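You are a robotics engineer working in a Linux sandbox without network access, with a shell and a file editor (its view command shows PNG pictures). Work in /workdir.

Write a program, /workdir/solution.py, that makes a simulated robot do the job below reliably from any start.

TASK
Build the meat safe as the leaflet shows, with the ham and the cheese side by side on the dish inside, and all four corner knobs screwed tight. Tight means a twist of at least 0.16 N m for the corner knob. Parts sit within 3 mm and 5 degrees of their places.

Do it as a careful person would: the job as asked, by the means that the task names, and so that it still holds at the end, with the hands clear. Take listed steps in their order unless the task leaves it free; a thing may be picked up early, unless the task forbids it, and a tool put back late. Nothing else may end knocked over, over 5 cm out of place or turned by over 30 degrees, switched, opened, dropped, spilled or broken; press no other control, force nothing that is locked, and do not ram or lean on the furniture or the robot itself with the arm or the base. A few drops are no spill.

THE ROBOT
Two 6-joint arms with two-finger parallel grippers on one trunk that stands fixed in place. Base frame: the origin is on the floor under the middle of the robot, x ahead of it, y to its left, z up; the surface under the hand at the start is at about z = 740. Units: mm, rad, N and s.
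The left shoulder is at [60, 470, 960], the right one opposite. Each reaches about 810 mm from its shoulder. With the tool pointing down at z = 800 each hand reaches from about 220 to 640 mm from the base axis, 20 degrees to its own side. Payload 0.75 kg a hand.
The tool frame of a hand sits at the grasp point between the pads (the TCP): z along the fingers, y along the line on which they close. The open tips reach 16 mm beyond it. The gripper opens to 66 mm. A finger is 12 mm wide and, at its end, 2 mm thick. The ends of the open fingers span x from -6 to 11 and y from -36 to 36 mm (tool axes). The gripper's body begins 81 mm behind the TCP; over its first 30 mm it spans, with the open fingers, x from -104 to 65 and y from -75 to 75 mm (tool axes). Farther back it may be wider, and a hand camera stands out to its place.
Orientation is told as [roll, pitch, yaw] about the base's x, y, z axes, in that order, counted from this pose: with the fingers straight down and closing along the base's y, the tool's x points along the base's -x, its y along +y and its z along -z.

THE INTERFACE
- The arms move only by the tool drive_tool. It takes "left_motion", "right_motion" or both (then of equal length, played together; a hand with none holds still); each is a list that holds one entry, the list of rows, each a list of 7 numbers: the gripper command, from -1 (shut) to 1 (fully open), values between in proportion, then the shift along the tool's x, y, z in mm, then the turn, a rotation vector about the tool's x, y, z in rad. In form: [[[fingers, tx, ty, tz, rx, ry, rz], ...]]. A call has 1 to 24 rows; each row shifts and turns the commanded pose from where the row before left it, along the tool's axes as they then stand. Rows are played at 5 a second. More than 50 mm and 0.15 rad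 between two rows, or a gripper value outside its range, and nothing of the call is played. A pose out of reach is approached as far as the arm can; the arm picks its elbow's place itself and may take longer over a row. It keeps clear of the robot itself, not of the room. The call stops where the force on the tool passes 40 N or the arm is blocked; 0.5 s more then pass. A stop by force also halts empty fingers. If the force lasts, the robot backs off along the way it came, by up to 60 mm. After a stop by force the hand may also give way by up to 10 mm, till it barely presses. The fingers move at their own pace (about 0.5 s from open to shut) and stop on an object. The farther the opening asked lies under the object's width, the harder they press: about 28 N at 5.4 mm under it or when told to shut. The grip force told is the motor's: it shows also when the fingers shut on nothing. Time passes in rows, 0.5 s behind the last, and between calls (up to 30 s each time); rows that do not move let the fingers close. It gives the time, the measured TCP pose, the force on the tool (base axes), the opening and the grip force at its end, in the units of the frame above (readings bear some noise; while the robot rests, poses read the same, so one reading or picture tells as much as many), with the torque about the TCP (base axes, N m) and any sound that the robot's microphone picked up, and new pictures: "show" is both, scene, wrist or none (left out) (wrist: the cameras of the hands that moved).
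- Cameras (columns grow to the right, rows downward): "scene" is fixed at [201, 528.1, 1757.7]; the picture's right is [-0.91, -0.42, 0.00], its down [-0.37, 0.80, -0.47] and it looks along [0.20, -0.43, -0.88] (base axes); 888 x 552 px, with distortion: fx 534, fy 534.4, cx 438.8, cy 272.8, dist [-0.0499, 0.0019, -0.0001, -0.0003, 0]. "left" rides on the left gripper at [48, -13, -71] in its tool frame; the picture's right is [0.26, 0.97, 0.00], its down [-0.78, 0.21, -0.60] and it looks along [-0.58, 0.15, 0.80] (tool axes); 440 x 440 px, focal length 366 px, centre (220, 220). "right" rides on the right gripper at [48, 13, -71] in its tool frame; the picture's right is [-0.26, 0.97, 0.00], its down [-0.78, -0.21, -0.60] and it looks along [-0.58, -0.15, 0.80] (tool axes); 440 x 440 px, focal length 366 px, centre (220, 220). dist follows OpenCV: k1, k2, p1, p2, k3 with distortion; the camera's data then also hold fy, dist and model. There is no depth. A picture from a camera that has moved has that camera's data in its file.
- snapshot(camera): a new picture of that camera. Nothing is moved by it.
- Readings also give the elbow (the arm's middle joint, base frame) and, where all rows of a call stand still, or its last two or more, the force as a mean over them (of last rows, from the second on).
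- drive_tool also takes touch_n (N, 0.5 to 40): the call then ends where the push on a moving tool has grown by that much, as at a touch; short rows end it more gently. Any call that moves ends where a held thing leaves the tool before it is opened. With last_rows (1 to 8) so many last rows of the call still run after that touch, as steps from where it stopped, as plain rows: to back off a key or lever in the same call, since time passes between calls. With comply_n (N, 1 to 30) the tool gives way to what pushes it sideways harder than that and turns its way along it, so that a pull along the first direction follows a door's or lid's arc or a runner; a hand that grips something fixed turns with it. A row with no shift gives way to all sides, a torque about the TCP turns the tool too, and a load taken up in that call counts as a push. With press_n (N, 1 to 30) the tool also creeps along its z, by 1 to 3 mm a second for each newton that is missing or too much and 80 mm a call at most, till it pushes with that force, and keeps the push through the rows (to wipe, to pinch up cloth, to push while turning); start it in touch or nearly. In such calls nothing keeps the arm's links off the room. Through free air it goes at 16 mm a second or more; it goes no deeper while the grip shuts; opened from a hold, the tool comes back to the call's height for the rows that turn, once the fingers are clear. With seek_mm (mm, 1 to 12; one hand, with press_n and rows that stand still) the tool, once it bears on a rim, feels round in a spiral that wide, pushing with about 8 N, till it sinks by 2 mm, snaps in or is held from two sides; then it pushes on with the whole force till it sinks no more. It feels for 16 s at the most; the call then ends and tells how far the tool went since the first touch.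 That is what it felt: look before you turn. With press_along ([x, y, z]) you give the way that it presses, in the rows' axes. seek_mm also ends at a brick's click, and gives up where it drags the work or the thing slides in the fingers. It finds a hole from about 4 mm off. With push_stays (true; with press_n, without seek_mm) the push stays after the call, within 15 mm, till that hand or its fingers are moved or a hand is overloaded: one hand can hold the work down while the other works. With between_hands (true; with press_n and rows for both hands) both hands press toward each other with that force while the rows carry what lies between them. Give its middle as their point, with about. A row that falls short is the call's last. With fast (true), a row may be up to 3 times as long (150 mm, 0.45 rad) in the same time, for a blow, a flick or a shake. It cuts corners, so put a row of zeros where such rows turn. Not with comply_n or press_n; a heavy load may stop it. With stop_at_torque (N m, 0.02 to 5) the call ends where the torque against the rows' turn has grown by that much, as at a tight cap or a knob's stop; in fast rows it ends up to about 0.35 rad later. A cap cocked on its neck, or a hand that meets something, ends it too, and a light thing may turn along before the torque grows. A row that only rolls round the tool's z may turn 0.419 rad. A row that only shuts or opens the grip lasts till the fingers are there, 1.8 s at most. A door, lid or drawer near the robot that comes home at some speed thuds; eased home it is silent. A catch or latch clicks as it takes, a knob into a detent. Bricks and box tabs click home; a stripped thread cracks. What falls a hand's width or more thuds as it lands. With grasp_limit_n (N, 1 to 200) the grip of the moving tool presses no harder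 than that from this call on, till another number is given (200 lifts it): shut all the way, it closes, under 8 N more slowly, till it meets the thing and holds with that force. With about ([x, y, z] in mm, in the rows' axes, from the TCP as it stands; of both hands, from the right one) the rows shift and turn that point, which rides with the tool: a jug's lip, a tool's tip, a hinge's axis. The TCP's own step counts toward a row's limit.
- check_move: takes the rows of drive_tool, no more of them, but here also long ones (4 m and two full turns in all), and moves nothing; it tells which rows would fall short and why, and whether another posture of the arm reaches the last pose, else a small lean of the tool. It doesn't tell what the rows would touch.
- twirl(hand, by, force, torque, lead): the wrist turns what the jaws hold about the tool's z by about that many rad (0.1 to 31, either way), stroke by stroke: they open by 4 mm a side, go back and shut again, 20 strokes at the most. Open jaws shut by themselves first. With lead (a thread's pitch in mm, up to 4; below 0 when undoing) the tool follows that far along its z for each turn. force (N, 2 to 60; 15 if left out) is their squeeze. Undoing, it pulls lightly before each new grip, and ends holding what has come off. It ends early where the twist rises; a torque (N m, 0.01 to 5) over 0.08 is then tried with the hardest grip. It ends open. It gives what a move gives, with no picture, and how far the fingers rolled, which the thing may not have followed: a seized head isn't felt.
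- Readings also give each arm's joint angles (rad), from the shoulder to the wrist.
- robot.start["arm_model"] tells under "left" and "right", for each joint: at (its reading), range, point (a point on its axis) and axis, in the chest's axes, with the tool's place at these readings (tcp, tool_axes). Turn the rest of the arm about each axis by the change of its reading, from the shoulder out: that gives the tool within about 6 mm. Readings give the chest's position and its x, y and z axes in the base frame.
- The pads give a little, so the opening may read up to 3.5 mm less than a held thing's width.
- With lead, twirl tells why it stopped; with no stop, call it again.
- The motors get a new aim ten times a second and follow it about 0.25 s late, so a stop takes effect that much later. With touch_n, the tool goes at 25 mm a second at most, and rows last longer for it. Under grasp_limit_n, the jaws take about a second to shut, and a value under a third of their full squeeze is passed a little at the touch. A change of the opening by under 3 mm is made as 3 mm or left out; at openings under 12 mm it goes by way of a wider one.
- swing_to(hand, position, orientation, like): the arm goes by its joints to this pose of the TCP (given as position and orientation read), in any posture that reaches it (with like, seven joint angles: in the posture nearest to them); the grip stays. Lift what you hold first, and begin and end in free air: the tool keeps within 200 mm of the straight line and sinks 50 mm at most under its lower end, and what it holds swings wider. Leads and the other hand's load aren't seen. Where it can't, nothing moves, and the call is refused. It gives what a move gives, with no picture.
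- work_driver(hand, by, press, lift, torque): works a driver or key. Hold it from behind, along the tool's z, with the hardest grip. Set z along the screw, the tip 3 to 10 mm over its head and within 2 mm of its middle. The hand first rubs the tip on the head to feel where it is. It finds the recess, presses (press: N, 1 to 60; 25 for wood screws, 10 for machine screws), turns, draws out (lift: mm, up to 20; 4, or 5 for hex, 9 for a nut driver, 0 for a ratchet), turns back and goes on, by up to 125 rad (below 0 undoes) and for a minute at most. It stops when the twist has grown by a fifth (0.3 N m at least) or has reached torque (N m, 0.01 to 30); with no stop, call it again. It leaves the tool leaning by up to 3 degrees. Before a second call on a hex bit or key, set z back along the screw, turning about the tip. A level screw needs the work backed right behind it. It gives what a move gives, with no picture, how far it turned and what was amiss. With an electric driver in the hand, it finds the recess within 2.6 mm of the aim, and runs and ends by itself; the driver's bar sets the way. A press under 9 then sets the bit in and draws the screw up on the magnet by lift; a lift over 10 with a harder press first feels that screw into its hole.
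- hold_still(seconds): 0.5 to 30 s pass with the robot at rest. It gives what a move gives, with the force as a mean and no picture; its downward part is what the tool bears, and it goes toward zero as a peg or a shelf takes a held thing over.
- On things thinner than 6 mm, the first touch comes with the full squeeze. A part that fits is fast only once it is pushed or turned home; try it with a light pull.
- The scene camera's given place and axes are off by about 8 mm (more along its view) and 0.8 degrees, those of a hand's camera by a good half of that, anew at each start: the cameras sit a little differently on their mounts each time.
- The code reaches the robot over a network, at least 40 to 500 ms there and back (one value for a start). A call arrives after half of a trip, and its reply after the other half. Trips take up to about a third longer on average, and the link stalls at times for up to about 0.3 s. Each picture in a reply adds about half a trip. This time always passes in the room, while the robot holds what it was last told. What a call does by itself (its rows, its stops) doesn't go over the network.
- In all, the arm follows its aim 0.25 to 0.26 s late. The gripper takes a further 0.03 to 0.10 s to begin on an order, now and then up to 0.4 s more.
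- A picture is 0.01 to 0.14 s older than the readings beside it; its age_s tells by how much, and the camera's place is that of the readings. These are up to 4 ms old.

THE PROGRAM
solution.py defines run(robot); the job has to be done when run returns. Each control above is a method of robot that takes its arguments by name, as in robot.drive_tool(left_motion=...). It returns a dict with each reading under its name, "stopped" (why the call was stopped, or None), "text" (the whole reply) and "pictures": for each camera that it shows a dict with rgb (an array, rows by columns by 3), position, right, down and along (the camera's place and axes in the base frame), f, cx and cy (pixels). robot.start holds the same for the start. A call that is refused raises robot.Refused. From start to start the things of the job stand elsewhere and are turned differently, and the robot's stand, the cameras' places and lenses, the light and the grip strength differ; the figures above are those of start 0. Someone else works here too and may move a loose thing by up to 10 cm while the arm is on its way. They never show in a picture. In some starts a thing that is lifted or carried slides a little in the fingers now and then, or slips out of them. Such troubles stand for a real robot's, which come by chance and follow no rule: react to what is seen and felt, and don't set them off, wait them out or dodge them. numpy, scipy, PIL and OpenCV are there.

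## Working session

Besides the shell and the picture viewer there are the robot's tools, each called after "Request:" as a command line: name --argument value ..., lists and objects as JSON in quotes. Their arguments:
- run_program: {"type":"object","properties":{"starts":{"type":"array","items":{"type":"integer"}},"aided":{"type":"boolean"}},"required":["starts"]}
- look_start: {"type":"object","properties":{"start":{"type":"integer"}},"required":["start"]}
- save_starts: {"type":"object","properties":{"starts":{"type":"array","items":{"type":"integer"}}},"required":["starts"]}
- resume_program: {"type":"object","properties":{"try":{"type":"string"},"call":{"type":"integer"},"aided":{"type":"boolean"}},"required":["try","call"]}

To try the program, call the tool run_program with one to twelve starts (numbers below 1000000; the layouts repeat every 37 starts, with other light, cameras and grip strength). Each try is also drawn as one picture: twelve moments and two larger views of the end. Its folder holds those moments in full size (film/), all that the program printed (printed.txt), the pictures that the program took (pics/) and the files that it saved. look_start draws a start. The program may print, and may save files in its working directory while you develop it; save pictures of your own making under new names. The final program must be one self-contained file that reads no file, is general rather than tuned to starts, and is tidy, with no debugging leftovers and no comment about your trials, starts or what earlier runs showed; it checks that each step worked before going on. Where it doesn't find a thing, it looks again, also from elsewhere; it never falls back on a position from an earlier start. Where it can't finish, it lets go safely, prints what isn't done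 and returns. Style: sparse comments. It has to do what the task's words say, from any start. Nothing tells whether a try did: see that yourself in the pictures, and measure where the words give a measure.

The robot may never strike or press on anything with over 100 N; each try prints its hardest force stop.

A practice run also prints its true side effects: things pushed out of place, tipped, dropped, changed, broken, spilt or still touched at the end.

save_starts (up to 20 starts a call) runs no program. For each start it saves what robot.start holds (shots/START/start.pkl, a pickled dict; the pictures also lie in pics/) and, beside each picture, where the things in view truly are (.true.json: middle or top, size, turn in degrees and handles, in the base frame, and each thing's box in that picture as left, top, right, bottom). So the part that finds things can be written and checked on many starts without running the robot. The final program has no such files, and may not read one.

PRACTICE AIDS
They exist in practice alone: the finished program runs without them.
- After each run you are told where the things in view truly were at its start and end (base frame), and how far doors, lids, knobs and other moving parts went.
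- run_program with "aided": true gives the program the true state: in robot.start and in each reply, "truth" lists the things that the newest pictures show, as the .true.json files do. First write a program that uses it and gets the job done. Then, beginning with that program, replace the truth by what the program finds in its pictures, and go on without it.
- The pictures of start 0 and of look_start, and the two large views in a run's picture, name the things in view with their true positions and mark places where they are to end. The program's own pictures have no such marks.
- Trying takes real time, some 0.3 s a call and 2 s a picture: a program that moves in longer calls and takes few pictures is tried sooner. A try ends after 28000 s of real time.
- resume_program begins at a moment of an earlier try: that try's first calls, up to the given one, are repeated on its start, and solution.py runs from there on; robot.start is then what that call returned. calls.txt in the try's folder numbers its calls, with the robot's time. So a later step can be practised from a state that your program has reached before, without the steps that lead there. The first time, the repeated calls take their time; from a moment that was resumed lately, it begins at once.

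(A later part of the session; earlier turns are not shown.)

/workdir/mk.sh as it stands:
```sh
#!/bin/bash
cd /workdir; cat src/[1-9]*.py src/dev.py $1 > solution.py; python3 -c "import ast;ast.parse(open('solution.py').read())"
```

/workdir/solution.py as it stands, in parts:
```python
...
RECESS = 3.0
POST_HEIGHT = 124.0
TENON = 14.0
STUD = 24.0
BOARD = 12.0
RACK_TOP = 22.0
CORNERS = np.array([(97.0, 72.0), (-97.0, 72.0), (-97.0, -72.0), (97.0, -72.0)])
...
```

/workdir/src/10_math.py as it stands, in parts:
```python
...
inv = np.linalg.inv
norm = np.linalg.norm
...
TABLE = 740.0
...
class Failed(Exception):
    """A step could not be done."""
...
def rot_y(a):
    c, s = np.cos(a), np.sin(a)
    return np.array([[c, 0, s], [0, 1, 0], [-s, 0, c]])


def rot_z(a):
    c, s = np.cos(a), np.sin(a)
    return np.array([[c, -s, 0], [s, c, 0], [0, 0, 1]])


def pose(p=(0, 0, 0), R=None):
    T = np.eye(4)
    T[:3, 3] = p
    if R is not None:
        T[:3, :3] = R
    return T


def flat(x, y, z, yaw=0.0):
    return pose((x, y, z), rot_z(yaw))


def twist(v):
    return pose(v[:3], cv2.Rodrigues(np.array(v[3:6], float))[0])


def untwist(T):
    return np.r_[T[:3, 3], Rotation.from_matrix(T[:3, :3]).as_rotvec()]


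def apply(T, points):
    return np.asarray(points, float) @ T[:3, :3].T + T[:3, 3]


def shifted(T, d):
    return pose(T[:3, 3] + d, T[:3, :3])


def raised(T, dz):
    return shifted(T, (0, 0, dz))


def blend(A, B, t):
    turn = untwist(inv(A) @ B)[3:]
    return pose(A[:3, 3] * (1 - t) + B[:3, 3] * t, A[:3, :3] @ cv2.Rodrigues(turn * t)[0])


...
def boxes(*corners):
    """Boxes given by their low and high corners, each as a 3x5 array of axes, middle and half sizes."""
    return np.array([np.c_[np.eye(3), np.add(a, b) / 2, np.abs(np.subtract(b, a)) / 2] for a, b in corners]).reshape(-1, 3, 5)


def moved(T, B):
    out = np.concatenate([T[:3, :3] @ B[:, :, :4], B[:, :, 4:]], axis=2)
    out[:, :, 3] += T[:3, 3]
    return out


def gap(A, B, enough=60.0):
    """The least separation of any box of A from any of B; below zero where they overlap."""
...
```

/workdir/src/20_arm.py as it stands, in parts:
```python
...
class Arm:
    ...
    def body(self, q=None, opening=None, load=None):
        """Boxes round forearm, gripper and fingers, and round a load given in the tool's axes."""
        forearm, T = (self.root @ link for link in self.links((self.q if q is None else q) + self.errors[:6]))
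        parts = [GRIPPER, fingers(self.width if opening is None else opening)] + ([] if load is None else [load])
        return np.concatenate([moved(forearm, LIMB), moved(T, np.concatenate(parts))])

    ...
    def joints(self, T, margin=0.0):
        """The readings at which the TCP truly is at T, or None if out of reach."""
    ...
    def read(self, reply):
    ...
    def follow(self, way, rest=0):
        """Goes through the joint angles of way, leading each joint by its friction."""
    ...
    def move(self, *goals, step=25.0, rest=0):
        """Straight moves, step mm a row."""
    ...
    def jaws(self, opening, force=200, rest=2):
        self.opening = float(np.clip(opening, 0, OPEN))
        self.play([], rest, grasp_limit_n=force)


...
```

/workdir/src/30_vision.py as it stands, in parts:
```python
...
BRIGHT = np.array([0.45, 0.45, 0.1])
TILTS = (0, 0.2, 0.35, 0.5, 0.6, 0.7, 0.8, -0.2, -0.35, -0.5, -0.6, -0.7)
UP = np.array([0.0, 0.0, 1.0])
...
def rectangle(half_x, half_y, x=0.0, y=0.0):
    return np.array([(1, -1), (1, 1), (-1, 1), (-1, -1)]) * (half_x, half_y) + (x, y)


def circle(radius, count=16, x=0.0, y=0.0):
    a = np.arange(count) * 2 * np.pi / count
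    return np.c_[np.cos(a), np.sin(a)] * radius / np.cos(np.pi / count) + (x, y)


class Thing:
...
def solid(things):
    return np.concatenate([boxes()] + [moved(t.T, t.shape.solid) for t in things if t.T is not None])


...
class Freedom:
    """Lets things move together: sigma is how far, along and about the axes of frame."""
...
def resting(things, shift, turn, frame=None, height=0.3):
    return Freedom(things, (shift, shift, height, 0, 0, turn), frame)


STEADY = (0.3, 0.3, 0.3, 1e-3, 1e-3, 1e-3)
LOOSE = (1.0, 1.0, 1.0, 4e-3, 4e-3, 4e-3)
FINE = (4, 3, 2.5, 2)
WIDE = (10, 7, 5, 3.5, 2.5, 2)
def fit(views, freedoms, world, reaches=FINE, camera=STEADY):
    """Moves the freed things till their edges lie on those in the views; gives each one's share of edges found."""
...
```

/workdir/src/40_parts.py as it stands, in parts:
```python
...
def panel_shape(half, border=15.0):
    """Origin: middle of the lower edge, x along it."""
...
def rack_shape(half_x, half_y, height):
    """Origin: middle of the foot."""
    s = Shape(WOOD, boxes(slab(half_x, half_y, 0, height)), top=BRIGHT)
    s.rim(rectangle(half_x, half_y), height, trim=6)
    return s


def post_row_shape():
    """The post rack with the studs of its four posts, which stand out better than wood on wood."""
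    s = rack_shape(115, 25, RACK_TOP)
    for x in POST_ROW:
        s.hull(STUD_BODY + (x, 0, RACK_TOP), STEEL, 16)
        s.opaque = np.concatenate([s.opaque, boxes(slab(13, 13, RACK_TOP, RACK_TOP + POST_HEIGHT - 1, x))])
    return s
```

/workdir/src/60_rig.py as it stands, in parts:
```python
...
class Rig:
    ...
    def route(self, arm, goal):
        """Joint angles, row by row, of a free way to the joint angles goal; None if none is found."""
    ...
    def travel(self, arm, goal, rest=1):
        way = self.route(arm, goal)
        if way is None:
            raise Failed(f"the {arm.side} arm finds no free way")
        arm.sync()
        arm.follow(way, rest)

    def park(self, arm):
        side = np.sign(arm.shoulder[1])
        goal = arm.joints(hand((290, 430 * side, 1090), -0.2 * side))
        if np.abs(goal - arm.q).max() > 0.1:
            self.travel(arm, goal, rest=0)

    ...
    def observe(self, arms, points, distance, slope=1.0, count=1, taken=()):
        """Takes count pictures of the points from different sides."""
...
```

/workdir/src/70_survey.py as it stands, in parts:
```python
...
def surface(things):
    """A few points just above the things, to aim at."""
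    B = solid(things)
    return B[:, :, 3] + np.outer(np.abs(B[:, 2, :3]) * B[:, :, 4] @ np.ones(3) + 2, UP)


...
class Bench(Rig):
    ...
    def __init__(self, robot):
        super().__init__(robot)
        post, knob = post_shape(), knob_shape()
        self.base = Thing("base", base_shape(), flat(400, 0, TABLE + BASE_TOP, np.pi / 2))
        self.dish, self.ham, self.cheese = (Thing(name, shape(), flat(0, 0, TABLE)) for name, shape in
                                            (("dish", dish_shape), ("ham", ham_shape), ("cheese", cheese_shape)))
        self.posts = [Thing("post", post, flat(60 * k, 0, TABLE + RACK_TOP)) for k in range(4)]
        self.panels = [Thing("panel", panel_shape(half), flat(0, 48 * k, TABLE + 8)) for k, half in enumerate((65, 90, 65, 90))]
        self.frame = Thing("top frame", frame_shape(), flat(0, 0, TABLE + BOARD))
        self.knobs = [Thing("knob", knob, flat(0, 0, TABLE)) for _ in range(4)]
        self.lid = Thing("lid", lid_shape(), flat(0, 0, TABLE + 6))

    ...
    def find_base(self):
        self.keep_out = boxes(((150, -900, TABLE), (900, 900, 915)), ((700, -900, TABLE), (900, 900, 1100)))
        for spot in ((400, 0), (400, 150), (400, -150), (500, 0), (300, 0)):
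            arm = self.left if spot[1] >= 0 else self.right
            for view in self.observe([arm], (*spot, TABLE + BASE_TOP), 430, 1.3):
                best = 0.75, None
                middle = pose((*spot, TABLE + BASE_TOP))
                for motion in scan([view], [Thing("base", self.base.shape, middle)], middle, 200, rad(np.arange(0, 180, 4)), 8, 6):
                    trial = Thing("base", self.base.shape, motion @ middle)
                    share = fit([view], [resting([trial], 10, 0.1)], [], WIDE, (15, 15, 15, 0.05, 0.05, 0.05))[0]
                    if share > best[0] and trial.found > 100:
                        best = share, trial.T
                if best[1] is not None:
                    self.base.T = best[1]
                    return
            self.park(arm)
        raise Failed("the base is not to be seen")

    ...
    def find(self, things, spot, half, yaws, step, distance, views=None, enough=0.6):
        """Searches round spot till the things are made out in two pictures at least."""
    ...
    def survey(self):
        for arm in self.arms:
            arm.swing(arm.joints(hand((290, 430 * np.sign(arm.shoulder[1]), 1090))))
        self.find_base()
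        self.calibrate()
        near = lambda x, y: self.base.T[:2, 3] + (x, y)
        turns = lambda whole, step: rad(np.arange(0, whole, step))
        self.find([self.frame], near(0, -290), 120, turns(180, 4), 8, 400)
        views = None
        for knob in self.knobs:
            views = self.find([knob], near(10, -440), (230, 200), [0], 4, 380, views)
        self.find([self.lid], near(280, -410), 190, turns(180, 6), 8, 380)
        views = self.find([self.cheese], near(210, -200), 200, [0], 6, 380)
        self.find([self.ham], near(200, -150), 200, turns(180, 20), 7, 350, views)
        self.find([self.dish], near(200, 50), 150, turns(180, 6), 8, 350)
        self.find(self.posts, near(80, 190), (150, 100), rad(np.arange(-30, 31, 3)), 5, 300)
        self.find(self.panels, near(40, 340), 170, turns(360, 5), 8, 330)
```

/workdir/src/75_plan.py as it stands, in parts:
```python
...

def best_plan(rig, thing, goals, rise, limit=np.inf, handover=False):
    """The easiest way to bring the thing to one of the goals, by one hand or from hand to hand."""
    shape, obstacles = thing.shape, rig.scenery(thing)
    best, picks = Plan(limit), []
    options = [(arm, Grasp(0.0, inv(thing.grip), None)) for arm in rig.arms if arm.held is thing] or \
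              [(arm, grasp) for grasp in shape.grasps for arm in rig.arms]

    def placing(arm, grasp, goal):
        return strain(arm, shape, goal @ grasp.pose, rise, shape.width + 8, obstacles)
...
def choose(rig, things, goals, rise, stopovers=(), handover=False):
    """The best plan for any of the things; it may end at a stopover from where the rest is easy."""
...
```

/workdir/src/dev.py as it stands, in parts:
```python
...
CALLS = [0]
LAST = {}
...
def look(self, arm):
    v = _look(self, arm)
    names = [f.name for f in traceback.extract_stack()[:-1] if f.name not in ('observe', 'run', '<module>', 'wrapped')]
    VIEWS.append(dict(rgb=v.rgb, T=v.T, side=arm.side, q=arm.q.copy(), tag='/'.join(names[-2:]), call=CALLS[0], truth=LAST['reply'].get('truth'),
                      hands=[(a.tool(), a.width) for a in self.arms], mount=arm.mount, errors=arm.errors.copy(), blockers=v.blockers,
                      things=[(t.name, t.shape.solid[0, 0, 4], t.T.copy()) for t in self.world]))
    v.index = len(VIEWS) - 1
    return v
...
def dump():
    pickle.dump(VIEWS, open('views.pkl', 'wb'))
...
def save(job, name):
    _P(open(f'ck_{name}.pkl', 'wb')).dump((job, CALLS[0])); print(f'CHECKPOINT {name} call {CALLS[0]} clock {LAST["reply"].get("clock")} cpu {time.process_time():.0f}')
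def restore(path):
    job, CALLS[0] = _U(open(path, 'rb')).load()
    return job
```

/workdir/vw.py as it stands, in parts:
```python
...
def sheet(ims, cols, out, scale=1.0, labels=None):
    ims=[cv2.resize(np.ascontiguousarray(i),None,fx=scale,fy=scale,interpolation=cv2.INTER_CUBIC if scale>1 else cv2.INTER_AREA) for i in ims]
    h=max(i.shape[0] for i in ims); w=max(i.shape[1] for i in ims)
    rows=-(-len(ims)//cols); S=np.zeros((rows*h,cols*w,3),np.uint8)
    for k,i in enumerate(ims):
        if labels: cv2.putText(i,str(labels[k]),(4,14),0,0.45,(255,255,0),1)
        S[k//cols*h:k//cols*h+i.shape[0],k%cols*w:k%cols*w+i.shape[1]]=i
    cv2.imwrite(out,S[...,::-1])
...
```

```bash
cd /workdir; python3 - <<'EOF'
p='src/30_vision.py'; s=open(p).read()
s=s.replace("0.7, 0.8, -0.2","0.7, 0.8, 0.9, -0.2")
open(p,'w').write(s)
p='src/70_survey.py'; s=open(p).read()
s=s.replace('''        self.posts = [Thing("post", post, flat(60 * k, 0, TABLE + RACK_TOP)) for k in range(4)]
        self.panels = [Thing("panel", panel_shape(half), flat(0, 48 * k, TABLE + 8)) for k, half in enumerate((65, 90, 65, 90))]
''','''        self.post_rack = Thing("post rack", post_row_shape(), flat(0, 0, TABLE))
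        self.posts = [Thing("post", post, flat(x, 0, TABLE + RACK_TOP)) for x in POST_ROW]
        self.panel_rack = Thing("panel rack", rack_shape(55, 94, 25), flat(0, 0, TABLE))
        self.panels = [Thing("panel", shape, flat(0, y, TABLE + 8)) for y, shape in zip(PANEL_ROW, [panel_shape(65), panel_shape(90)] * 2)]
''')
a=s.index("        self.find([self.ham]")
s=s[:a]+'''        self.find([self.ham], near(200, -150), 200, turns(360, 20), 7, 350, views)
        self.find([self.dish], near(200, 50), 150, turns(180, 6), 8, 350)
        views = self.find([self.post_rack], near(80, 190), (150, 110), turns(180, 4), 5, 300)
        self.post_rack.shape = rack_shape(115, 25, RACK_TOP)
        for post, x in zip(self.posts, POST_ROW):
            post.T = self.post_rack.T @ flat(x, 0, RACK_TOP)
        self.world += self.posts
        self.find(self.panels + [self.panel_rack], near(40, 340), 170, turns(360, 6), 8, 330)
        views += self.observe([self.left], surface(self.posts), 230, 1.0, 2, views)
        for post in self.posts:
            self.orient(post, views)
        self.keep_out = moved(pose((*near(400, 0), TABLE), rot_y(-np.pi / 4)), boxes(((0, -350, -200), (400, 350, 30))))

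    def orient(self, post, views):
        """Finds which way the post's grooves face."""
        start, tried = post.T, []
        for turn in QUARTERS:
            post.T = start @ flat(0, 0, 0, turn)
            tried.append((fit(views, [resting([post], 2, 0.03)], self.world, FINE, LOOSE)[0], post.T))
        post.T = max(tried, key=lambda t: t[0])[1]
        print('orient', np.round([t[0] for t in tried], 2))
'''
open(p,'w').write(s)
EOF
cat > src/80_handle.py <<'EOF'


# ---------------------------------------------------------------- taking and putting

class Again(Failed):
    """A step went wrong in a way that another go may mend."""


class Hands(Bench):
    """Takes parts, passes them from hand to hand and sets them in place."""

    def __init__(self, robot):
        super().__init__(robot)
        self.built = [self.base]

    def reach(self, arm, T):
        q = arm.joints(T, -0.02)
        if q is None:
            raise Again(f"the {arm.side} arm cannot reach {T[:3, 3].round()}")
        return q

    def go(self, arm, T):
        """Brings the tool to T, with the idle hand out of its way."""
        other, q = self.other(arm), self.reach(arm, T)
        if not other.held and (gap(arm.body(q), other.body(), 90) < 90 or self.route(arm, q) is None):
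            self.park(other)
        self.travel(arm, q)

    def creep(self, arm, T, step=4.0):
        """Comes to T in short closed-loop steps."""
        start = arm.tool()
        count = int(norm(untwist(inv(start) @ T) * (1, 1, 1, 100, 100, 100)) / step) + 1
        for k in range(1, count + 1):
            arm.follow([self.reach(arm, blend(start, T, k / count))])

    def refind(self, thing, views):
        """Refines the place of a thing that stands free; False if it is not where it was."""
        before = thing.T
        share = fit(views, [resting([thing], 3, 0.04, height=0.7)], self.world, WIDE, STEADY)[0]
        print(f'   refind {thing.name} {[v.index for v in views]} share {share:.2f} of {thing.shown} moved', untwist(inv(before) @ thing.T) * (1, 1, 1, 57, 57, 57))
        if share < 0.45:
            thing.T = before
        return share >= 0.45

    def take_hold(self, arm, thing, grasp, entry):
        """Shuts the fingers on the thing, which squares itself to the pads."""
        shape = thing.shape
        arm.jaws(0, shape.force, rest=10 if shape.force < 8 else 6)
        print(f'   shut {arm.width:.1f} miss', untwist(inv(thing.T @ entry) @ arm.tool()) * (1, 1, 1, 57, 57, 57))
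        if not shape.width - 4.5 < arm.width < shape.width + 3:
            arm.jaws(shape.opening)
            arm.move(arm.tool() @ BACK, step=12)
            raise Again(f"the {thing.name} was not between the fingers")
        off = untwist(inv(thing.T @ entry) @ arm.tool()) * (1, 0, 1, 0, 1, 0)
        thing.grip = inv(grasp @ twist(off))
        arm.held = thing

    def pick(self, plan):
        arm, thing, entry = plan.arm, plan.thing, plan.grasp.entry
        arm.opening = thing.shape.opening
        self.go(arm, thing.T @ entry @ BACK)
        views = [self.look(arm)]
        if not self.refind(thing, views):
            raise Again(f"the {thing.name} has been moved")
        arm.move(thing.T @ entry @ pose((0, 0, -32)), step=10)
        self.refind(thing, views + [self.look(arm)])
        arm.move(thing.T @ entry @ pose((0, 0, -12)), step=6)
        self.creep(arm, thing.T @ entry)
        if thing in self.built:
            self.built.remove(thing)
        self.take_hold(arm, thing, plan.grasp.pose, entry)
        start = arm.tool()
        arm.move(raised(start, 16), step=4)
        arm.move(raised(start, thing.shape.rise), step=8)
        self.measure(arm, [self.look(arm)])

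    def measure(self, arm, views, anchors=()):
        """Finds how the held thing lies in the fingers, and where the anchors are."""
        thing = arm.held
        before = thing.T
        freedoms = [Freedom([thing], (4, 1, 4, 0.02, 0.06, 0.02), arm.tool())]
        if anchors:
            freedoms.append(resting(self.built, 1.5, 0.01))
        base = self.base.T
        shares = fit(views, freedoms, self.world, WIDE, STEADY)
        print(f'   measure {thing.name} {[v.index for v in views]} shares', np.round(shares, 2), thing.shown, 'slid', untwist(inv(arm.tool()) @ thing.T @ inv(before) @ arm.tool()) * (1, 1, 1, 57, 57, 57),
              'spread', freedoms[0].spread * (1, 1, 1, 57, 57, 57), 'base', untwist(inv(base) @ self.base.T)[[0, 1, 2, 5]] * (1, 1, 1, 57))
        if shares[0] < 0.4:
            thing.T = before
        thing.grip = inv(arm.tool()) @ thing.T
        return shares[0]

    def hand_over(self, plan):
        giver, taker, thing, second = plan.arm, self.other(plan.arm), plan.thing, plan.second.pose
        self.go(giver, plan.meeting @ inv(thing.grip))
        taker.opening = thing.shape.opening
        self.travel(taker, self.reach(taker, thing.T @ second @ BACK))
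        views = [self.look(taker), self.look(giver)]
        self.measure(giver, views)
        taker.move(thing.T @ second @ pose((0, 0, -30)), step=10)
        self.measure(giver, views + [self.look(taker)])
        taker.move(thing.T @ second @ pose((0, 0, -12)), step=6)
        self.creep(taker, thing.T @ second)
        grip = thing.grip
        self.take_hold(taker, thing, second, second)
        giver.held = None
        giver.jaws(thing.shape.opening, rest=4)
        giver.move(giver.tool() @ BACK, step=8)
        self.measure(taker, [self.look(taker), self.look(giver)])

    def height(self, arm, goal, tips):
        """How far the held thing's highest tip is above its place, and its worst miss across."""
        miss = apply(arm.held.T, tips) - apply(goal, tips)
        return miss[:, 2].mean(), miss[norm(miss[:, :2], axis=1).argmax(), :2]

    def insert(self, arm, goal, depth, tips):
        """Lowers the held thing into a fit that begins depth above goal; where it lands on the rim, it tries again."""
        tool = goal @ inv(arm.held.grip)
        for attempt in range(14):
            shift = np.r_[rot_z(2.4 * attempt)[:2, 0] * 0.35 * max(0, attempt - 2) ** 0.75, 0]
            aim = lambda h: self.reach(arm, raised(shifted(tool, shift), h))
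            log = []
            for h in depth + np.array([9, 6, 3, 0, -3, -6] if depth > 8 else [9, 6, 3, 0]):
                arm.follow([aim(h)])
                level, miss = self.height(arm, goal, tips)
                log.append(f'{level - depth:.1f}({miss[0]:.1f},{miss[1]:.1f})')
            print('   try', attempt, shift[:2], ' '.join(log), arm.force)
            if level < depth - 3 or depth <= 8:
                break
        else:
            raise Again(f"the {arm.held.name} does not go in")
        log = []
        while h > -3:
            h = max(-3, h - np.clip(h / 4, 3, 12))
            arm.follow([self.reach(arm, raised(tool, h))])
            level, miss = self.height(arm, goal, tips)
            log.append(f'{h:.0f}:{level:.1f}({miss[0]:.1f},{miss[1]:.1f})')
            if level > h + 9:
                break
        print('   down', ' '.join(log), arm.force)
        return level

    def let_go(self, arm):
        thing, arm.held = arm.held, None
        arm.jaws(thing.shape.width + 10, rest=4)
        start = arm.tool()
        arm.move(start @ pose((0, 0, -20)), step=5)
        arm.move(start @ BACK, step=14)

    def put(self, plan, depth, tips):
        arm, thing, other = plan.arm, plan.thing, self.other(plan.arm)
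        place = inv(self.base.T) @ plan.goal
        self.go(arm, raised(plan.goal, depth + 18) @ inv(thing.grip))
        points = np.vstack([apply(thing.T, tips), apply(raised(plan.goal, depth + 1), tips)])
        size = np.ptp(points, axis=0).max()
        views = self.observe([other], points, 170 + 0.6 * size, 0.6, 2) + [self.look(arm)]
        self.measure(arm, views, self.built)
        self.insert(arm, self.base.T @ place, depth, tips)
        self.let_go(arm)
        self.built.append(thing)
        views = [self.look(arm), self.look(other)]
        shares = fit(views, [Freedom([thing], (2, 2, 2, 0.02, 0.02, 0.03)), resting(self.built, 1.5, 0.01)], self.world, WIDE)
        off = untwist(inv(self.base.T @ place) @ thing.T)
        print(f'   placed {[v.index for v in views]}', np.round(shares, 2), off * (1, 1, 1, 57, 57, 57))

    def install(self, things, places, depth, tips, stopovers=lambda: (), handover=False):
        """Brings one of the things to one of the places on the base, and tells which."""
        for _ in range(6):
            goals = [self.base.T @ place for place in places]
            plan = choose(self, things, goals, depth + 20, stopovers(), handover)
            if not plan.arm:
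                raise Failed(f"the {things[0].name} is out of reach")
            print('PLAN', plan.thing.name, plan.arm.side, round(plan.cost, 1), 'tilt', round(57 * np.arccos(-plan.grasp.pose[2, 2])), plan.grasp.pose[:3, 3], 'handover' if plan.second else '', 'call', CALLS[0])
            things = [plan.thing]
            self.pick(plan)
            if plan.second:
                self.hand_over(plan)
                plan = plan._replace(arm=self.other(plan.arm))
            self.put(plan, depth, tips)
            if any(plan.goal is goal for goal in goals):
                return plan.thing
        raise Failed(f"the {things[0].name} is not in its place")
EOF
cat > src/85_job.py <<'EOF'


# ---------------------------------------------------------------- the job

def level_points(outline, z):
    return np.c_[outline, np.full(len(outline), z)]


class Job(Hands):
    """The leaflet's steps. Places are given in the base's axes: x to the robot's left, y toward the robot."""

    def set_dish(self):
        self.install([self.dish], [flat(0, 0, -RECESS, a) for a in QUARTERS[::2]], RECESS, level_points(rectangle(70, 45), 0))

    def set_ham(self):
        spots = lambda *xs: [flat(x, 0, 0, a) for x in xs for a in QUARTERS[::2]]
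        self.install([self.ham], spots(35), 0, level_points(rectangle(22, 34), 0), lambda: [self.base.T @ s for s in spots(0, -35)])

    def set_cheese(self):
        self.install([self.cheese], [flat(-35.5, 0, 0, a) for a in ALL_ROUND], 0, level_points(circle(24, 4), 0))

    def set_post(self, corner):
        def stopovers():
            holes = [self.base.T @ flat(x, y, 0) for x, y in CORNERS] + [self.post_rack.T @ flat(x, 0, RACK_TOP) for x in POST_ROW]
            return [T @ flat(0, 0, 0, a) for T in holes if min(norm((T - p.T)[:2, 3]) for p in self.posts) > 20 for a in QUARTERS]

        loose = [p for p in self.posts if p not in self.built]
        self.install(loose, [flat(*CORNERS[corner], 0, np.pi + QUARTERS[corner])], TENON, level_points(rectangle(8.5, 8.5), -TENON), stopovers)

    def set_panel(self, side):
        middle = (CORNERS[side] + CORNERS[side - 1]) / 2
        half = 90 if side % 2 else 65
        loose = [p for p in self.panels if p not in self.built and p.shape.solid[0, 0, 4] == half]
        places = [flat(*middle, 0, QUARTERS[side] + a) for a in QUARTERS[1::2]]
        self.install(loose, places, POST_HEIGHT, level_points(rectangle(half, 4), 0), handover=True)

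    def set_frame(self):
        self.install([self.frame], [flat(0, 0, POST_HEIGHT + BOARD, a) for a in QUARTERS[::2]], STUD, level_points(CORNERS, -BOARD))
EOF
cat > exp5.py <<'EOF'

def run(robot):
    LAST['robot'] = robot
    job = Job(robot)
    steps = [('survey',), ('set_dish',), ('set_ham',), ('set_cheese',), ('set_post', 2), ('set_post', 3), ('set_post', 1), ('set_post', 0)]
    try:
        for step in steps:
            getattr(job, step[0])(*step[1:])
            save(job, '_'.join(map(str, step)))
    except Failed as e: print('FAILED', e); traceback.print_exc(file=sys.stdout)
    finally:
        dump()
EOF
sed -i '1i import os\nos.environ["OPENBLAS_NUM_THREADS"]="1"' exp5.py
sed -i 's/                    self.base.T = best\[1\]/                    self.base.T = flat(*best[1][:3, 3], np.pi \/ 2 + wrap(yaw_of(best[1]) - np.pi \/ 2, np.pi))/' src/70_survey.py
./mk.sh exp5.py; python3 - <<'EOF'
import sys; sys.path.insert(0,'/workdir')
from off import *
# leaflet position from survey pictures
for r in ('015_start0','015_start17','015_start13','015_start9'):
    V=views(r); print(r,len(V))
V=views('015_start0')
sheet([V[i].rgb for i in (25,26,27,28,29,30)],3,'v/s.png',1,list(range(25,31)))
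EOF
```

```text
015_start0 38
015_start17 38
015_start13 45
015_start9 41
```

View /workdir/v/s.png

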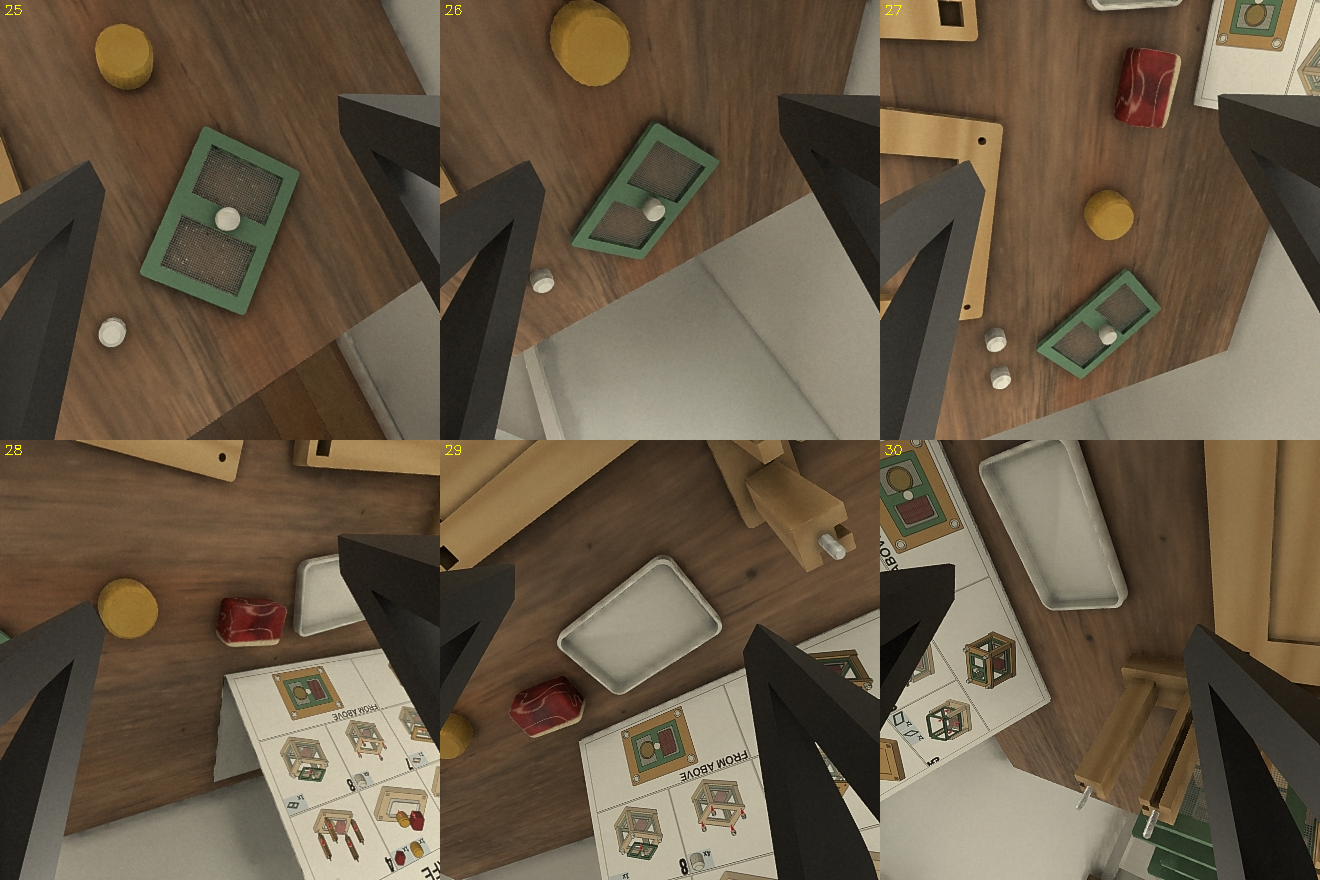

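```bash
cd /workdir; sed -i 's/near(400, 0), TABLE), rot_y(-np.pi \/ 4)), boxes(((0, -350, -200), (400, 350, 30))))/near(305, 0), TABLE), rot_y(-np.pi \/ 4)), boxes(((0, -215, -200), (400, 215, 0))))/' src/70_survey.py; ./mk.sh exp5.py
```

```text
(no output)
```

Request:
run_program --starts '[30,25]' --aided true

```text
start 30: the program ran to its end; ended at 653 s after 349 calls; force stops 0; side effects: none; picture: runs/016_start30/film.png
truly, at the start (base frame, mm): safe base middle [360.0, -40.0, 754.0], turned -87.0 degrees; larder dish middle [551.0, -44.0, 749.0], turned 104.0 degrees; piece of ham middle [486.0, -219.0, 759.0], turned -113.0 degrees; small cheese middle [516.0, -319.0, 758.0], turned -67.0 degrees; corner post middle [278.0, 120.0, 829.0], turned -89.0 degrees; corner post middle [338.0, 121.0, 829.0], turned -179.0 degrees; corner post middle [398.0, 122.0, 829.0], turned -89.0 degrees; corner post middle [458.0, 123.0, 829.0], turned 1.0 degrees; long mesh panel middle [368.0, 343.0, 810.0], turned 28.0 degrees; short mesh panel middle [390.0, 301.0, 810.0], turned 28.0 degrees; long mesh panel middle [413.0, 259.0, 810.0], turned 28.0 degrees; short mesh panel middle [435.0, 216.0, 810.0], turned 28.0 degrees; top frame middle [320.0, -311.0, 746.0], turned -91.0 degrees; mesh lid middle [615.0, -464.0, 759.0], turned -21.0 degrees; corner knob middle [285.0, -520.0, 750.0], turned 117.0 degrees; corner knob middle [380.0, -563.0, 750.0], turned 26.0 degrees
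truly, at the end (base frame, mm): safe base middle [360.0, -40.0, 754.0], turned -87.0 degrees; larder dish middle [360.0, -40.0, 774.0], turned 94.0 degrees; piece of ham middle [358.0, -6.0, 788.0], turned 93.0 degrees; small cheese middle [363.0, -73.0, 787.0], turned 147.0 degrees; corner post middle [437.0, -132.0, 834.0], turned 93.0 degrees; corner post middle [397.0, 122.0, 829.0], turned -90.0 degrees; corner post middle [294.0, -141.0, 834.0], turned 3.0 degrees; long mesh panel middle [368.0, 343.0, 810.0], turned 28.0 degrees; short mesh panel middle [390.0, 301.0, 810.0], turned 28.0 degrees; long mesh panel middle [413.0, 259.0, 810.0], turned 28.0 degrees; short mesh panel middle [435.0, 216.0, 810.0], turned 28.0 degrees; top frame middle [320.0, -311.0, 746.0], turned -91.0 degrees; mesh lid middle [615.0, -464.0, 759.0], turned -21.0 degrees; corner knob middle [285.0, -520.0, 750.0], turned 117.0 degrees; corner knob middle [380.0, -563.0, 750.0], turned 26.0 degrees; corner knob middle [446.0, -436.0, 750.0], turned -123.0 degrees
.1(0.2,0.9) -0.2(0.4,0.8) -0.7(3.6,0.9) [ 2.7 -0.7  9.1]
   try 7 [-0.54 -1.04] 2.6(-1.5,-0.3) 1.8(-1.2,-0.1) 1.0(-1.4,-0.4) -0.8(-0.5,-0.3) -0.9(-0.5,-1.0) -1.7(2.5,-1.0) [ 0.9 -0.6  6.4]
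   try 8 [1.26 0.46] 5.9(-0.3,1.1) 4.3(1.3,-0.3) 0.0(0.5,2.8) -1.6(-0.9,1.1) -1.9(-0.1,0.1) -3.0(5.0,0.9) [ 1.4 -1.6  5.6]
   down 5:10.3(7.5,1.2) 2:10.3(7.1,1.1) -1:9.6(9.0,0.3) [ 2.   1.6 12.7]
   placed [75, 76] [0.33 0.92 0.7  0.78 0.83 0.  ] [-10.73  -0.94  10.48   0.32   0.25   0.69]
CHECKPOINT set_post_3 call 309 clock None cpu 62
PLAN post left 2.2 tilt 28 [  0.   0. 106.]  call 309
   refind post [77] share 0.89 of 133 moved [-0.64 -1.39  1.13 -0.    0.   -0.83]
   refind post [77, 78] share 0.88 of 254 moved [ 0.11  0.34  0.15 -0.    0.    0.22]
   shut 25.2 miss [ 0.46  1.1   1.48 -0.3  -0.06 -0.16]
   measure post [79] shares [0.69] 93 slid [ 0.49 -0.08 -1.61  0.43  0.24 -0.9 ] spread [0.36 0.31 0.35 0.27 0.22 0.35] base [ 0.  0.  0. -0.]
   measure post [80, 81, 82] shares [0.77 0.86 0.57 0.78 0.55 0.25 0.15] 296 slid [-0.61 -0.07  0.49 -0.09 -0.28  0.73] spread [0.22 0.19 0.2  0.14 0.11 0.22] base [-0.   -0.06  0.12 -0.09]
   try 0 [0. 0.] 5.0(-2.6,2.7) 5.7(0.7,2.8) 2.6(0.7,1.4) 1.3(-0.5,-1.2) -3.1(-0.5,0.2) -7.4(-0.8,0.6) [ 1.2 -2.6  1.3]
   down 5:4.5(-0.4,0.8) 2:0.7(-0.2,0.0) -1:0.7(0.0,-0.3) -3:0.9(0.2,-1.0) [0.  0.8 4.8]
   placed [83, 84] [0.87 0.82 0.45 0.25 0.78 0.17 0.  ] [ 0.08 -0.24  0.47  0.16  0.2   0.15]
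CHECKPOINT set_post_1 call 348 clock None cpu 68
PLAN post left 0.1 tilt 11 [  0.   0. 106.]  call 348
FAILED the left arm finds no free way
Traceback (most recent call last):
  File "solution.py", line 1483, in run
    getattr(job, step[0])(*step[1:])
    ~~~~~~~~~~~~~~~~~~~~~^^^^^^^^^^^
  File "solution.py", line 1423, in set_post
    self.install(loose, [flat(*CORNERS[corner], 0, np.pi + QUARTERS[corner])], TENON, level_points(rectangle(8.5, 8.5), -TENON), stopovers)
    ~~~~~~~~~~~~^^^^^^^^^^^^^^^^^^^^^^^^^^^^^^^^^^^^^^^^^^^^^^^^^^^^^^^^^^^^^^^^^^^^^^^^^^^^^^^^^^^^^^^^^^^^^^^^^^^^^^^^^^^^^^^^^^^^^^^^^^^
  File "solution.py", line 1388, in install
    self.pick(plan)
    ~~~~~~~~~^^^^^^
  File "solution.py", line 1274, in pick
    self.go(arm, thing.T @ entry @ BACK)
    ~~~~~~~^^^^^^^^^^^^^^^^^^^^^^^^^^^^^
  File "solution.py", line 1240, in go
    self.travel(arm, q)
    ~~~~~~~~~~~^^^^^^^^
  File "solution.py", line 926, in travel
    raise Failed(f"the {arm.side} arm finds no free way")
<run_path>.Failed: the left arm finds no free way

start 25: the program ran to its end; ended at 280 s after 121 calls; force stops 0; side effects: none; picture: runs/016_start25/film.png
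truly, at the start (base frame, mm): safe base middle [378.0, -47.0, 754.0], turned -88.0 degrees; larder dish middle [552.0, 8.0, 749.0], turned -91.0 degrees; piece of ham middle [574.0, -129.0, 759.0], turned -38.0 degrees; small cheese middle [650.0, -275.0, 758.0], turned -21.0 degrees; corner post middle [331.0, 140.0, 829.0], turned -95.0 degrees; corner post middle [391.0, 135.0, 829.0], turned 175.0 degrees; corner post middle [451.0, 130.0, 829.0], turned -95.0 degrees; corner post middle [510.0, 125.0, 829.0], turned -5.0 degrees; long mesh panel middle [369.0, 355.0, 810.0], turned 22.0 degrees; short mesh panel middle [387.0, 311.0, 810.0], turned 22.0 degrees; long mesh panel middle [405.0, 266.0, 810.0], turned 22.0 degrees; short mesh panel middle [424.0, 222.0, 810.0], turned 22.0 degrees; top frame middle [377.0, -331.0, 746.0], turned -89.0 degrees; mesh lid middle [638.0, -431.0, 759.0], turned 67.0 degrees; corner knob middle [366.0, -523.0, 750.0], turned -100.0 degrees; corner knob middle [442.0, -604.0, 750.0], turned -115.0 degrees
truly, at the end (base frame, mm): safe base middle [378.0, -47.0, 754.0], turned -88.0 degrees; larder dish middle [379.0, -46.0, 778.0], turned -88.0 degrees; piece of ham middle [574.0, -129.0, 759.0], turned -38.0 degrees; small cheese middle [650.0, -275.0, 758.0], turned -21.0 degrees; corner post middle [331.0, 140.0, 829.0], turned -95.0 degrees; corner post middle [391.0, 135.0, 829.0], turned 175.0 degrees; corner post middle [451.0, 130.0, 829.0], turned -95.0 degrees; corner post middle [510.0, 125.0, 829.0], turned -5.0 degrees; long mesh panel middle [369.0, 355.0, 810.0], turned 22.0 degrees; short mesh panel middle [387.0, 311.0, 810.0], turned 22.0 degrees; long mesh panel middle [405.0, 266.0, 810.0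], turned 22.0 degrees; short mesh panel middle [424.0, 222.0, 810.0], turned 22.0 degrees; top frame middle [377.0, -331.0, 746.0], turned -89.0 degrees; mesh lid middle [638.0, -431.0, 759.0], turned 67.0 degrees; corner knob middle [366.0, -523.0, 750.0], turned -100.0 degrees; corner knob middle [442.0, -604.0, 750.0], turned -115.0 degrees
orient [0.52 0.66 0.8  0.65]
orient [0.76 0.87 0.69 0.59]
orient [0.85 0.67 0.54 0.69]
orient [0.74 0.82 0.7  0.56]
CHECKPOINT survey call 90 clock None cpu 46
PLAN dish right 2.0 tilt 20 [-23.75  48.5   23.  ]  call 90
   refind dish [37] share 1.00 of 49 moved [ 2.06  0.96  0.3  -0.    0.   -0.07]
   refind dish [37, 38] share 1.00 of 88 moved [-0.01  0.01  0.08 -0.    0.    0.08]
   shut 3.4 miss [-1.23 -1.51  0.23  0.24 -0.45  0.29]
   measure dish [39] shares [0.92] 11 slid [ 0.42  0.53  1.25 -0.17 -0.38  0.34] spread [3.95 0.64 3.57 1.02 3.11 0.61] base [0. 0. 0. 0.]
   measure dish [40, 41, 42] shares [0.98 0.92] 181 slid [-0.63  0.17 -0.61  0.4  -0.95  0.12] spread [0.27 0.2  0.24 0.17 0.13 0.1 ] base [-0.24  0.44 -0.24 -0.02]
   try 0 [0. 0.] 9.5(0.7,1.1) 5.1(-1.2,-1.1) 3.5(0.2,0.4) 3.6(2.0,2.3) [-0.4  0.1  0.4]
   down 0:4.4(1.5,1.9) -3:2.4(0.8,1.6) [-3.2 -3.8  7.2]
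   placed [43, 44] [1. 1.] [ 1.29 -0.32  3.46 -2.78 -1.64  0.09]
CHECKPOINT set_dish call 121 clock None cpu 48
FAILED the ham is out of reach
Traceback (most recent call last):
  File "solution.py", line 1483, in run
    getattr(job, step[0])(*step[1:])
    ~~~~~~~~~~~~~~~~~~~~~^^^^^^^^^^^
  File "solution.py", line 1412, in set_ham
    self.install([self.ham], spots(35), 0, level_points(rectangle(22, 34), 0), lambda: [self.base.T @ s for s in spots(0, -35)])
    ~~~~~~~~~~~~^^^^^^^^^^^^^^^^^^^^^^^^^^^^^^^^^^^^^^^^^^^^^^^^^^^^^^^^^^^^^^^^^^^^^^^^^^^^^^^^^^^^^^^^^^^^^^^^^^^^^^^^^^^^^^^^
  File "solution.py", line 1385, in install
    raise Failed(f"the {things[0].name} is out of reach")
<run_path>.Failed: the ham is out of reach
```

```bash
cd /workdir; wc -l solution.py src/*; cut -c1-230 runs/016_start30/printed.txt | head -80; head -5 runs/016_start30/calls.txt
```

```text
  1487 solution.py
   128 src/10_math.py
   182 src/20_arm.py
   309 src/30_vision.py
   159 src/40_parts.py
    59 src/50_calib.py
   137 src/60_rig.py
   142 src/70_survey.py
    97 src/75_plan.py
   182 src/80_handle.py
    38 src/85_job.py
    40 src/dev.py
  2960 total
orient [0.74 0.58 0.75 0.88]
orient [0.54 0.65 0.79 0.68]
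orient [0.68 0.54 0.67 0.84]
orient [0.9  0.71 0.58 0.76]
CHECKPOINT survey call 87 clock None cpu 49
PLAN dish right 1.4 tilt 20 [ 0.  48.5 23. ]  call 87
   refind dish [37] share 1.00 of 40 moved [ 1.37  0.18  0.48 -0.   -0.    0.09]
   refind dish [37, 38] share 1.00 of 74 moved [-0.07 -0.08  0.14 -0.   -0.    0.08]
   shut 3.5 miss [-0.51 -1.28  0.71 -0.04  0.01 -0.11]
   measure dish [39] shares [0.83] 10 slid [ 0.43  0.57  1.18 -0.28  0.03  0.08] spread [3.96 0.61 3.66 1.02 3.18 0.58] base [ 0.  0.  0. -0.]
   measure dish [40, 41, 42] shares [0.96 0.97] 165 slid [-0.42 -0.15 -0.62 -0.45 -0.95  0.19] spread [0.31 0.21 0.29 0.25 0.14 0.15] base [ 0.11  0.14 -0.25  0.14]
   try 0 [0. 0.] 7.3(0.2,-1.3) 5.1(-0.1,-0.1) 3.4(-0.1,-0.3) -0.4(-0.3,-0.9) [ 0.8  1.2 -0.6]
   down 0:0.1(-0.3,-0.2) -3:-0.2(0.1,-0.2) [-3.6 -4.7  5.1]
   placed [43, 44] [1. 1.] [ 0.12  0.36 -1.05 -0.78 -0.24  0.25]
CHECKPOINT set_dish call 120 clock None cpu 51
PLAN ham right 0.4 tilt 0 [ 0.  0. 29.]  call 120
   refind ham [45] share 0.74 of 54 moved [-0.23 -1.36  1.24 -0.    0.   -0.19]
   refind ham [45, 46] share 0.69 of 112 moved [-0.02 -0.01  0.12 -0.    0.   -0.05]
   shut 49.0 miss [-1.5   0.05 -0.75 -0.1  -0.04  0.31]
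   measure ham [47] shares [0.6] 48 slid [-0.82 -0.43  1.73  0.53  0.42 -0.1 ] spread [0.33 0.31 0.33 0.36 0.3  0.18] base [ 0.  0.  0. -0.]
   measure ham [48, 49, 50] shares [0.6  0.95 0.68] 103 slid [-0.59 -0.39  4.73  0.23  2.68 -0.13] spread [0.25 0.22 0.23 0.33 0.32 0.19] base [-0.1  -0.28  0.28  0.01]
   try 0 [0. 0.] 7.4(-0.4,-2.1) 4.7(0.7,-1.3) 2.7(1.3,0.3) 0.3(0.7,-0.2) [0.5 0.8 1.6]
   down -3:-0.1(0.5,-0.3) [-3.6 -5.8  1.9]
   placed [51, 52] [0.73 1.   0.57] [-0.19  0.43 -0.44  0.45 -0.88  0.77]
CHECKPOINT set_ham call 155 clock None cpu 54
PLAN cheese right 0.1 tilt 0 [ 0.  0. 27.]  call 155
   refind cheese [53] share 0.83 of 48 moved [-1.07  0.51  0.42  0.   -0.    0.96]
   refind cheese [53, 54] share 0.81 of 96 moved [-0.04 -0.18  0.1  -0.    0.    0.95]
   shut 53.9 miss [ 0.27  1.04 -0.26 -0.33 -0.05 -0.29]
   measure cheese [55] shares [0.77] 35 slid [ 1.18  0.13  1.73  0.16 -1.41  0.26] spread [0.41 0.36 0.33 0.68 0.77 1.01] base [ 0.  0.  0. -0.]
   measure cheese [56, 57, 58] shares [0.49 0.98 0.87 0.72] 97 slid [-0.15  0.32  0.57  0.87 -2.64  0.3 ] spread [0.26 0.24 0.22 0.48 0.53 1.02] base [ 0.16 -0.11  0.22 -0.04]
   try 0 [0. 0.] 7.8(-0.2,-1.7) 6.1(0.2,-1.1) 3.4(-0.3,-1.2) 2.2(1.9,1.7) [-1.4 -1.5 -0.2]
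   down -3:-0.3(1.0,2.1) [0.8 2.8 3.7]
   placed [59, 60] [0.84 0.97 0.85 0.81] [-1.77 -1.7   0.58 -0.09  0.52 -0.18]
CHECKPOINT set_cheese call 186 clock None cpu 56
PLAN post right 1.4 tilt 34 [  0.   0. 106.]  call 186
   refind post [61] share 0.78 of 121 moved [ 0.   -1.48  1.18 -0.    0.   -0.6 ]
   refind post [61, 62] share 0.78 of 259 moved [ 0.07  0.85  0.67 -0.   -0.    0.13]
   shut 25.2 miss [-1.73 -0.65  0.74  0.26 -0.2  -0.07]
   measure post [63] shares [0.73] 102 slid [-0.57 -0.14 -0.4  -0.62 -0.01  0.1 ] spread [0.36 0.3  0.36 0.2  0.2  0.25] base [0. 0. 0. 0.]
   measure post [64, 65, 66] shares [0.89 0.95 0.7  0.6  0.66] 439 slid [1.53 0.17 1.66 0.31 0.47 0.12] spread [0.22 0.23 0.22 0.15 0.08 0.17] base [-0.21 -0.15 -0.09  0.04]
   try 0 [0. 0.] 10.2(-0.4,1.3) 7.4(-0.0,1.2) 4.2(-0.7,0.5) 0.5(-0.6,-0.2) -3.4(-0.3,0.7) -6.1(-0.5,0.6) [ 1.3 -0.1  0.3]
   down 5:4.9(-0.8,0.7) 2:1.6(-0.4,-0.2) -1:0.5(0.3,0.9) -3:0.3(0.5,0.9) [-1.4 -1.3  5.7]
   placed [67, 68] [0.9  0.89 0.84 0.75 0.41] [ 0.82 -0.04  0.65  0.13 -0.16  0.03]
CHECKPOINT set_post_2 call 223 clock None cpu 59
PLAN post left 0.1 tilt 0 [  0.   0. 106.]  call 223
   refind post [69] share 0.82 of 114 moved [ 0.59  0.14  0.85 -0.    0.    1.36]
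   refind post [69, 70] share 0.81 of 227 moved [-0.07 -0.03  0.26 -0.    0.   -0.89]
   shut 25.2 miss [ 0.51  0.26  0.52 -0.08  0.05  0.18]
   measure post [71] shares [0.85] 73 slid [ 0.71  0.06 -2.01  0.66 -0.02 -0.57] spread [0.35 0.3  0.38 0.1  0.12 0.44] base [0. 0. 0. 0.]
   measure post [72, 73, 74] shares [0.7  0.93 0.65 0.81 0.67 0.  ] 408 slid [ 0.93  0.41  0.14 -0.53  0.39  1.29] spread [0.24 0.22 0.24 0.09 0.09 0.28] base [-0.26 -0.17  0.28 -0.03]
   try 0 [0. 0.] 7.4(1.8,0.6) 4.4(0.2,0.2) 2.2(1.3,0.8) 2.2(2.0,0.4) 2.1(3.1,-0.5) 2.2(4.2,-1.1) [0.3 1.1 9.7]
   try 1 [-0.  0.] 3.4(-4.3,0.4) 2.5(-2.1,1.0) 2.4(-1.8,0.7) 2.2(0.6,0.5) 2.2(1.0,0.3) 2.0(2.1,-0.5) [-2.   3.7 11. ]
   try 2 [ 0. -0.] 2.6(-2.4,1.3) 1.9(-1.4,0.1) 2.0(-1.2,0.1) 1.9(-0.0,-0.5) 1.6(3.5,-0.9) 1.0(4.6,-1.5) [ 2.7 -0.4 10.9]
   try 3 [0.21 0.28] 3.2(-1.7,0.1) 2.3(-0.9,1.1) 2.5(0.3,1.0) 1.3(0.3,-0.3) 1.1(1.8,-0.6) 0.9(2.8,-0.1) [-3.3  4.7  7.7]
   try 4 [-0.58 -0.1 ] 3.9(-3.3,0.4) 1.3(-4.2,-0.9) 1.5(-0.5,0.4) 1.4(-0.2,0.3) 1.0(2.1,-1.2) 0.4(4.9,-1.2) [ 4.1 -2.9 12.5]
   try 5 [ 0.67 -0.43] 5.2(-0.9,-0.4) 0.7(-0.4,0.3) 0.7(-0.5,0.4) 0.6(-0.4,0.3) 0.4(1.1,0.0) -0.2(5.3,-1.0) [ 3.  -0.5 11. ]
   try 6 [-0.26  0.96] 3.9(-2.5,0.4) 4.7(0.3,1.5) 0.0(-0.1,1.4) -0.1(0.2,0.9) -0.2(0.4,0.8) -0.7(3.6,0.9) [ 2.7 -0.7  9.1]
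   try 7 [-0.54 -1.04] 2.6(-1.5,-0.3) 1.8(-1.2,-0.1) 1.0(-1.4,-0.4) -0.8(-0.5,-0.3) -0.9(-0.5,-1.0) -1.7(2.5,-1.0) [ 0.9 -0.6  6.4]
   try 8 [1.26 0.46] 5.9(-0.3,1.1) 4.3(1.3,-0.3) 0.0(0.5,2.8) -1.6(-0.9,1.1) -1.9(-0.1,0.1) -3.0(5.0,0.9) [ 1.4 -1.6  5.6]
   down 5:10.3(7.5,1.2) 2:10.3(7.1,1.1) -1:9.6(9.0,0.3) [ 2.   1.6 12.7]
   placed [75, 76] [0.33 0.92 0.7  0.78 0.83 0.  ] [-10.73  -0.94  10.48   0.32   0.25   0.69]
CHECKPOINT set_post_3 call 309 clock None cpu 62
PLAN post left 2.2 tilt 28 [  0.   0. 106.]  call 309
   refind post [77] share 0.89 of 133 moved [-0.64 -1.39  1.13 -0.    0.   -0.83]
   refind post [77, 78] share 0.88 of 254 moved [ 0.11  0.34  0.15 -0.    0.    0.22]
   shut 25.2 miss [ 0.46  1.1   1.48 -0.3  -0.06 -0.16]
   measure post [79] shares [0.69] 93 slid [ 0.49 -0.08 -1.61  0.43  0.24 -0.9 ] spread [0.36 0.31 0.35 0.27 0.22 0.35] base [ 0.  0.  0. -0.]
   measure post [80, 81, 82] shares [0.77 0.86 0.57 0.78 0.55 0.25 0.15] 296 slid [-0.61 -0.07  0.49 -0.09 -0.28  0.73] spread [0.22 0.19 0.2  0.14 0.11 0.22] base [-0.   -0.06  0.12 -0.09]
   try 0 [0. 0.] 5.0(-2.6,2.7) 5.7(0.7,2.8) 2.6(0.7,1.4) 1.3(-0.5,-1.2) -3.1(-0.5,0.2) -7.4(-0.8,0.6) [ 1.2 -2.6  1.3]
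   down 5:4.5(-0.4,0.8) 2:0.7(-0.2,0.0) -1:0.7(0.0,-0.3) -3:0.9(0.2,-1.0) [0.  0.8 4.8]
   placed [83, 84] [0.87 0.82 0.45 0.25 0.78 0.17 0.  ] [ 0.08 -0.24  0.47  0.16  0.2   0.15]
CHECKPOINT set_post_1 call 348 clock None cpu 68
PLAN post left 0.1 tilt 11 [  0.   0. 106.]  call 348
FAILED the left arm finds no free way
Traceback (most recent call last):
  File "solution.py", line 1483, in run
    getattr(job, step[0])(*step[1:])
    ~~~~~~~~~~~~~~~~~~~~~^^^^^^^^^^^
  File "solution.py", line 1423, in set_post
1 5.4 s swing_to
2 6.8 s swing_to
3 11.7 s drive_tool
4 11.8 s snapshot
5 15.4 s drive_tool
```

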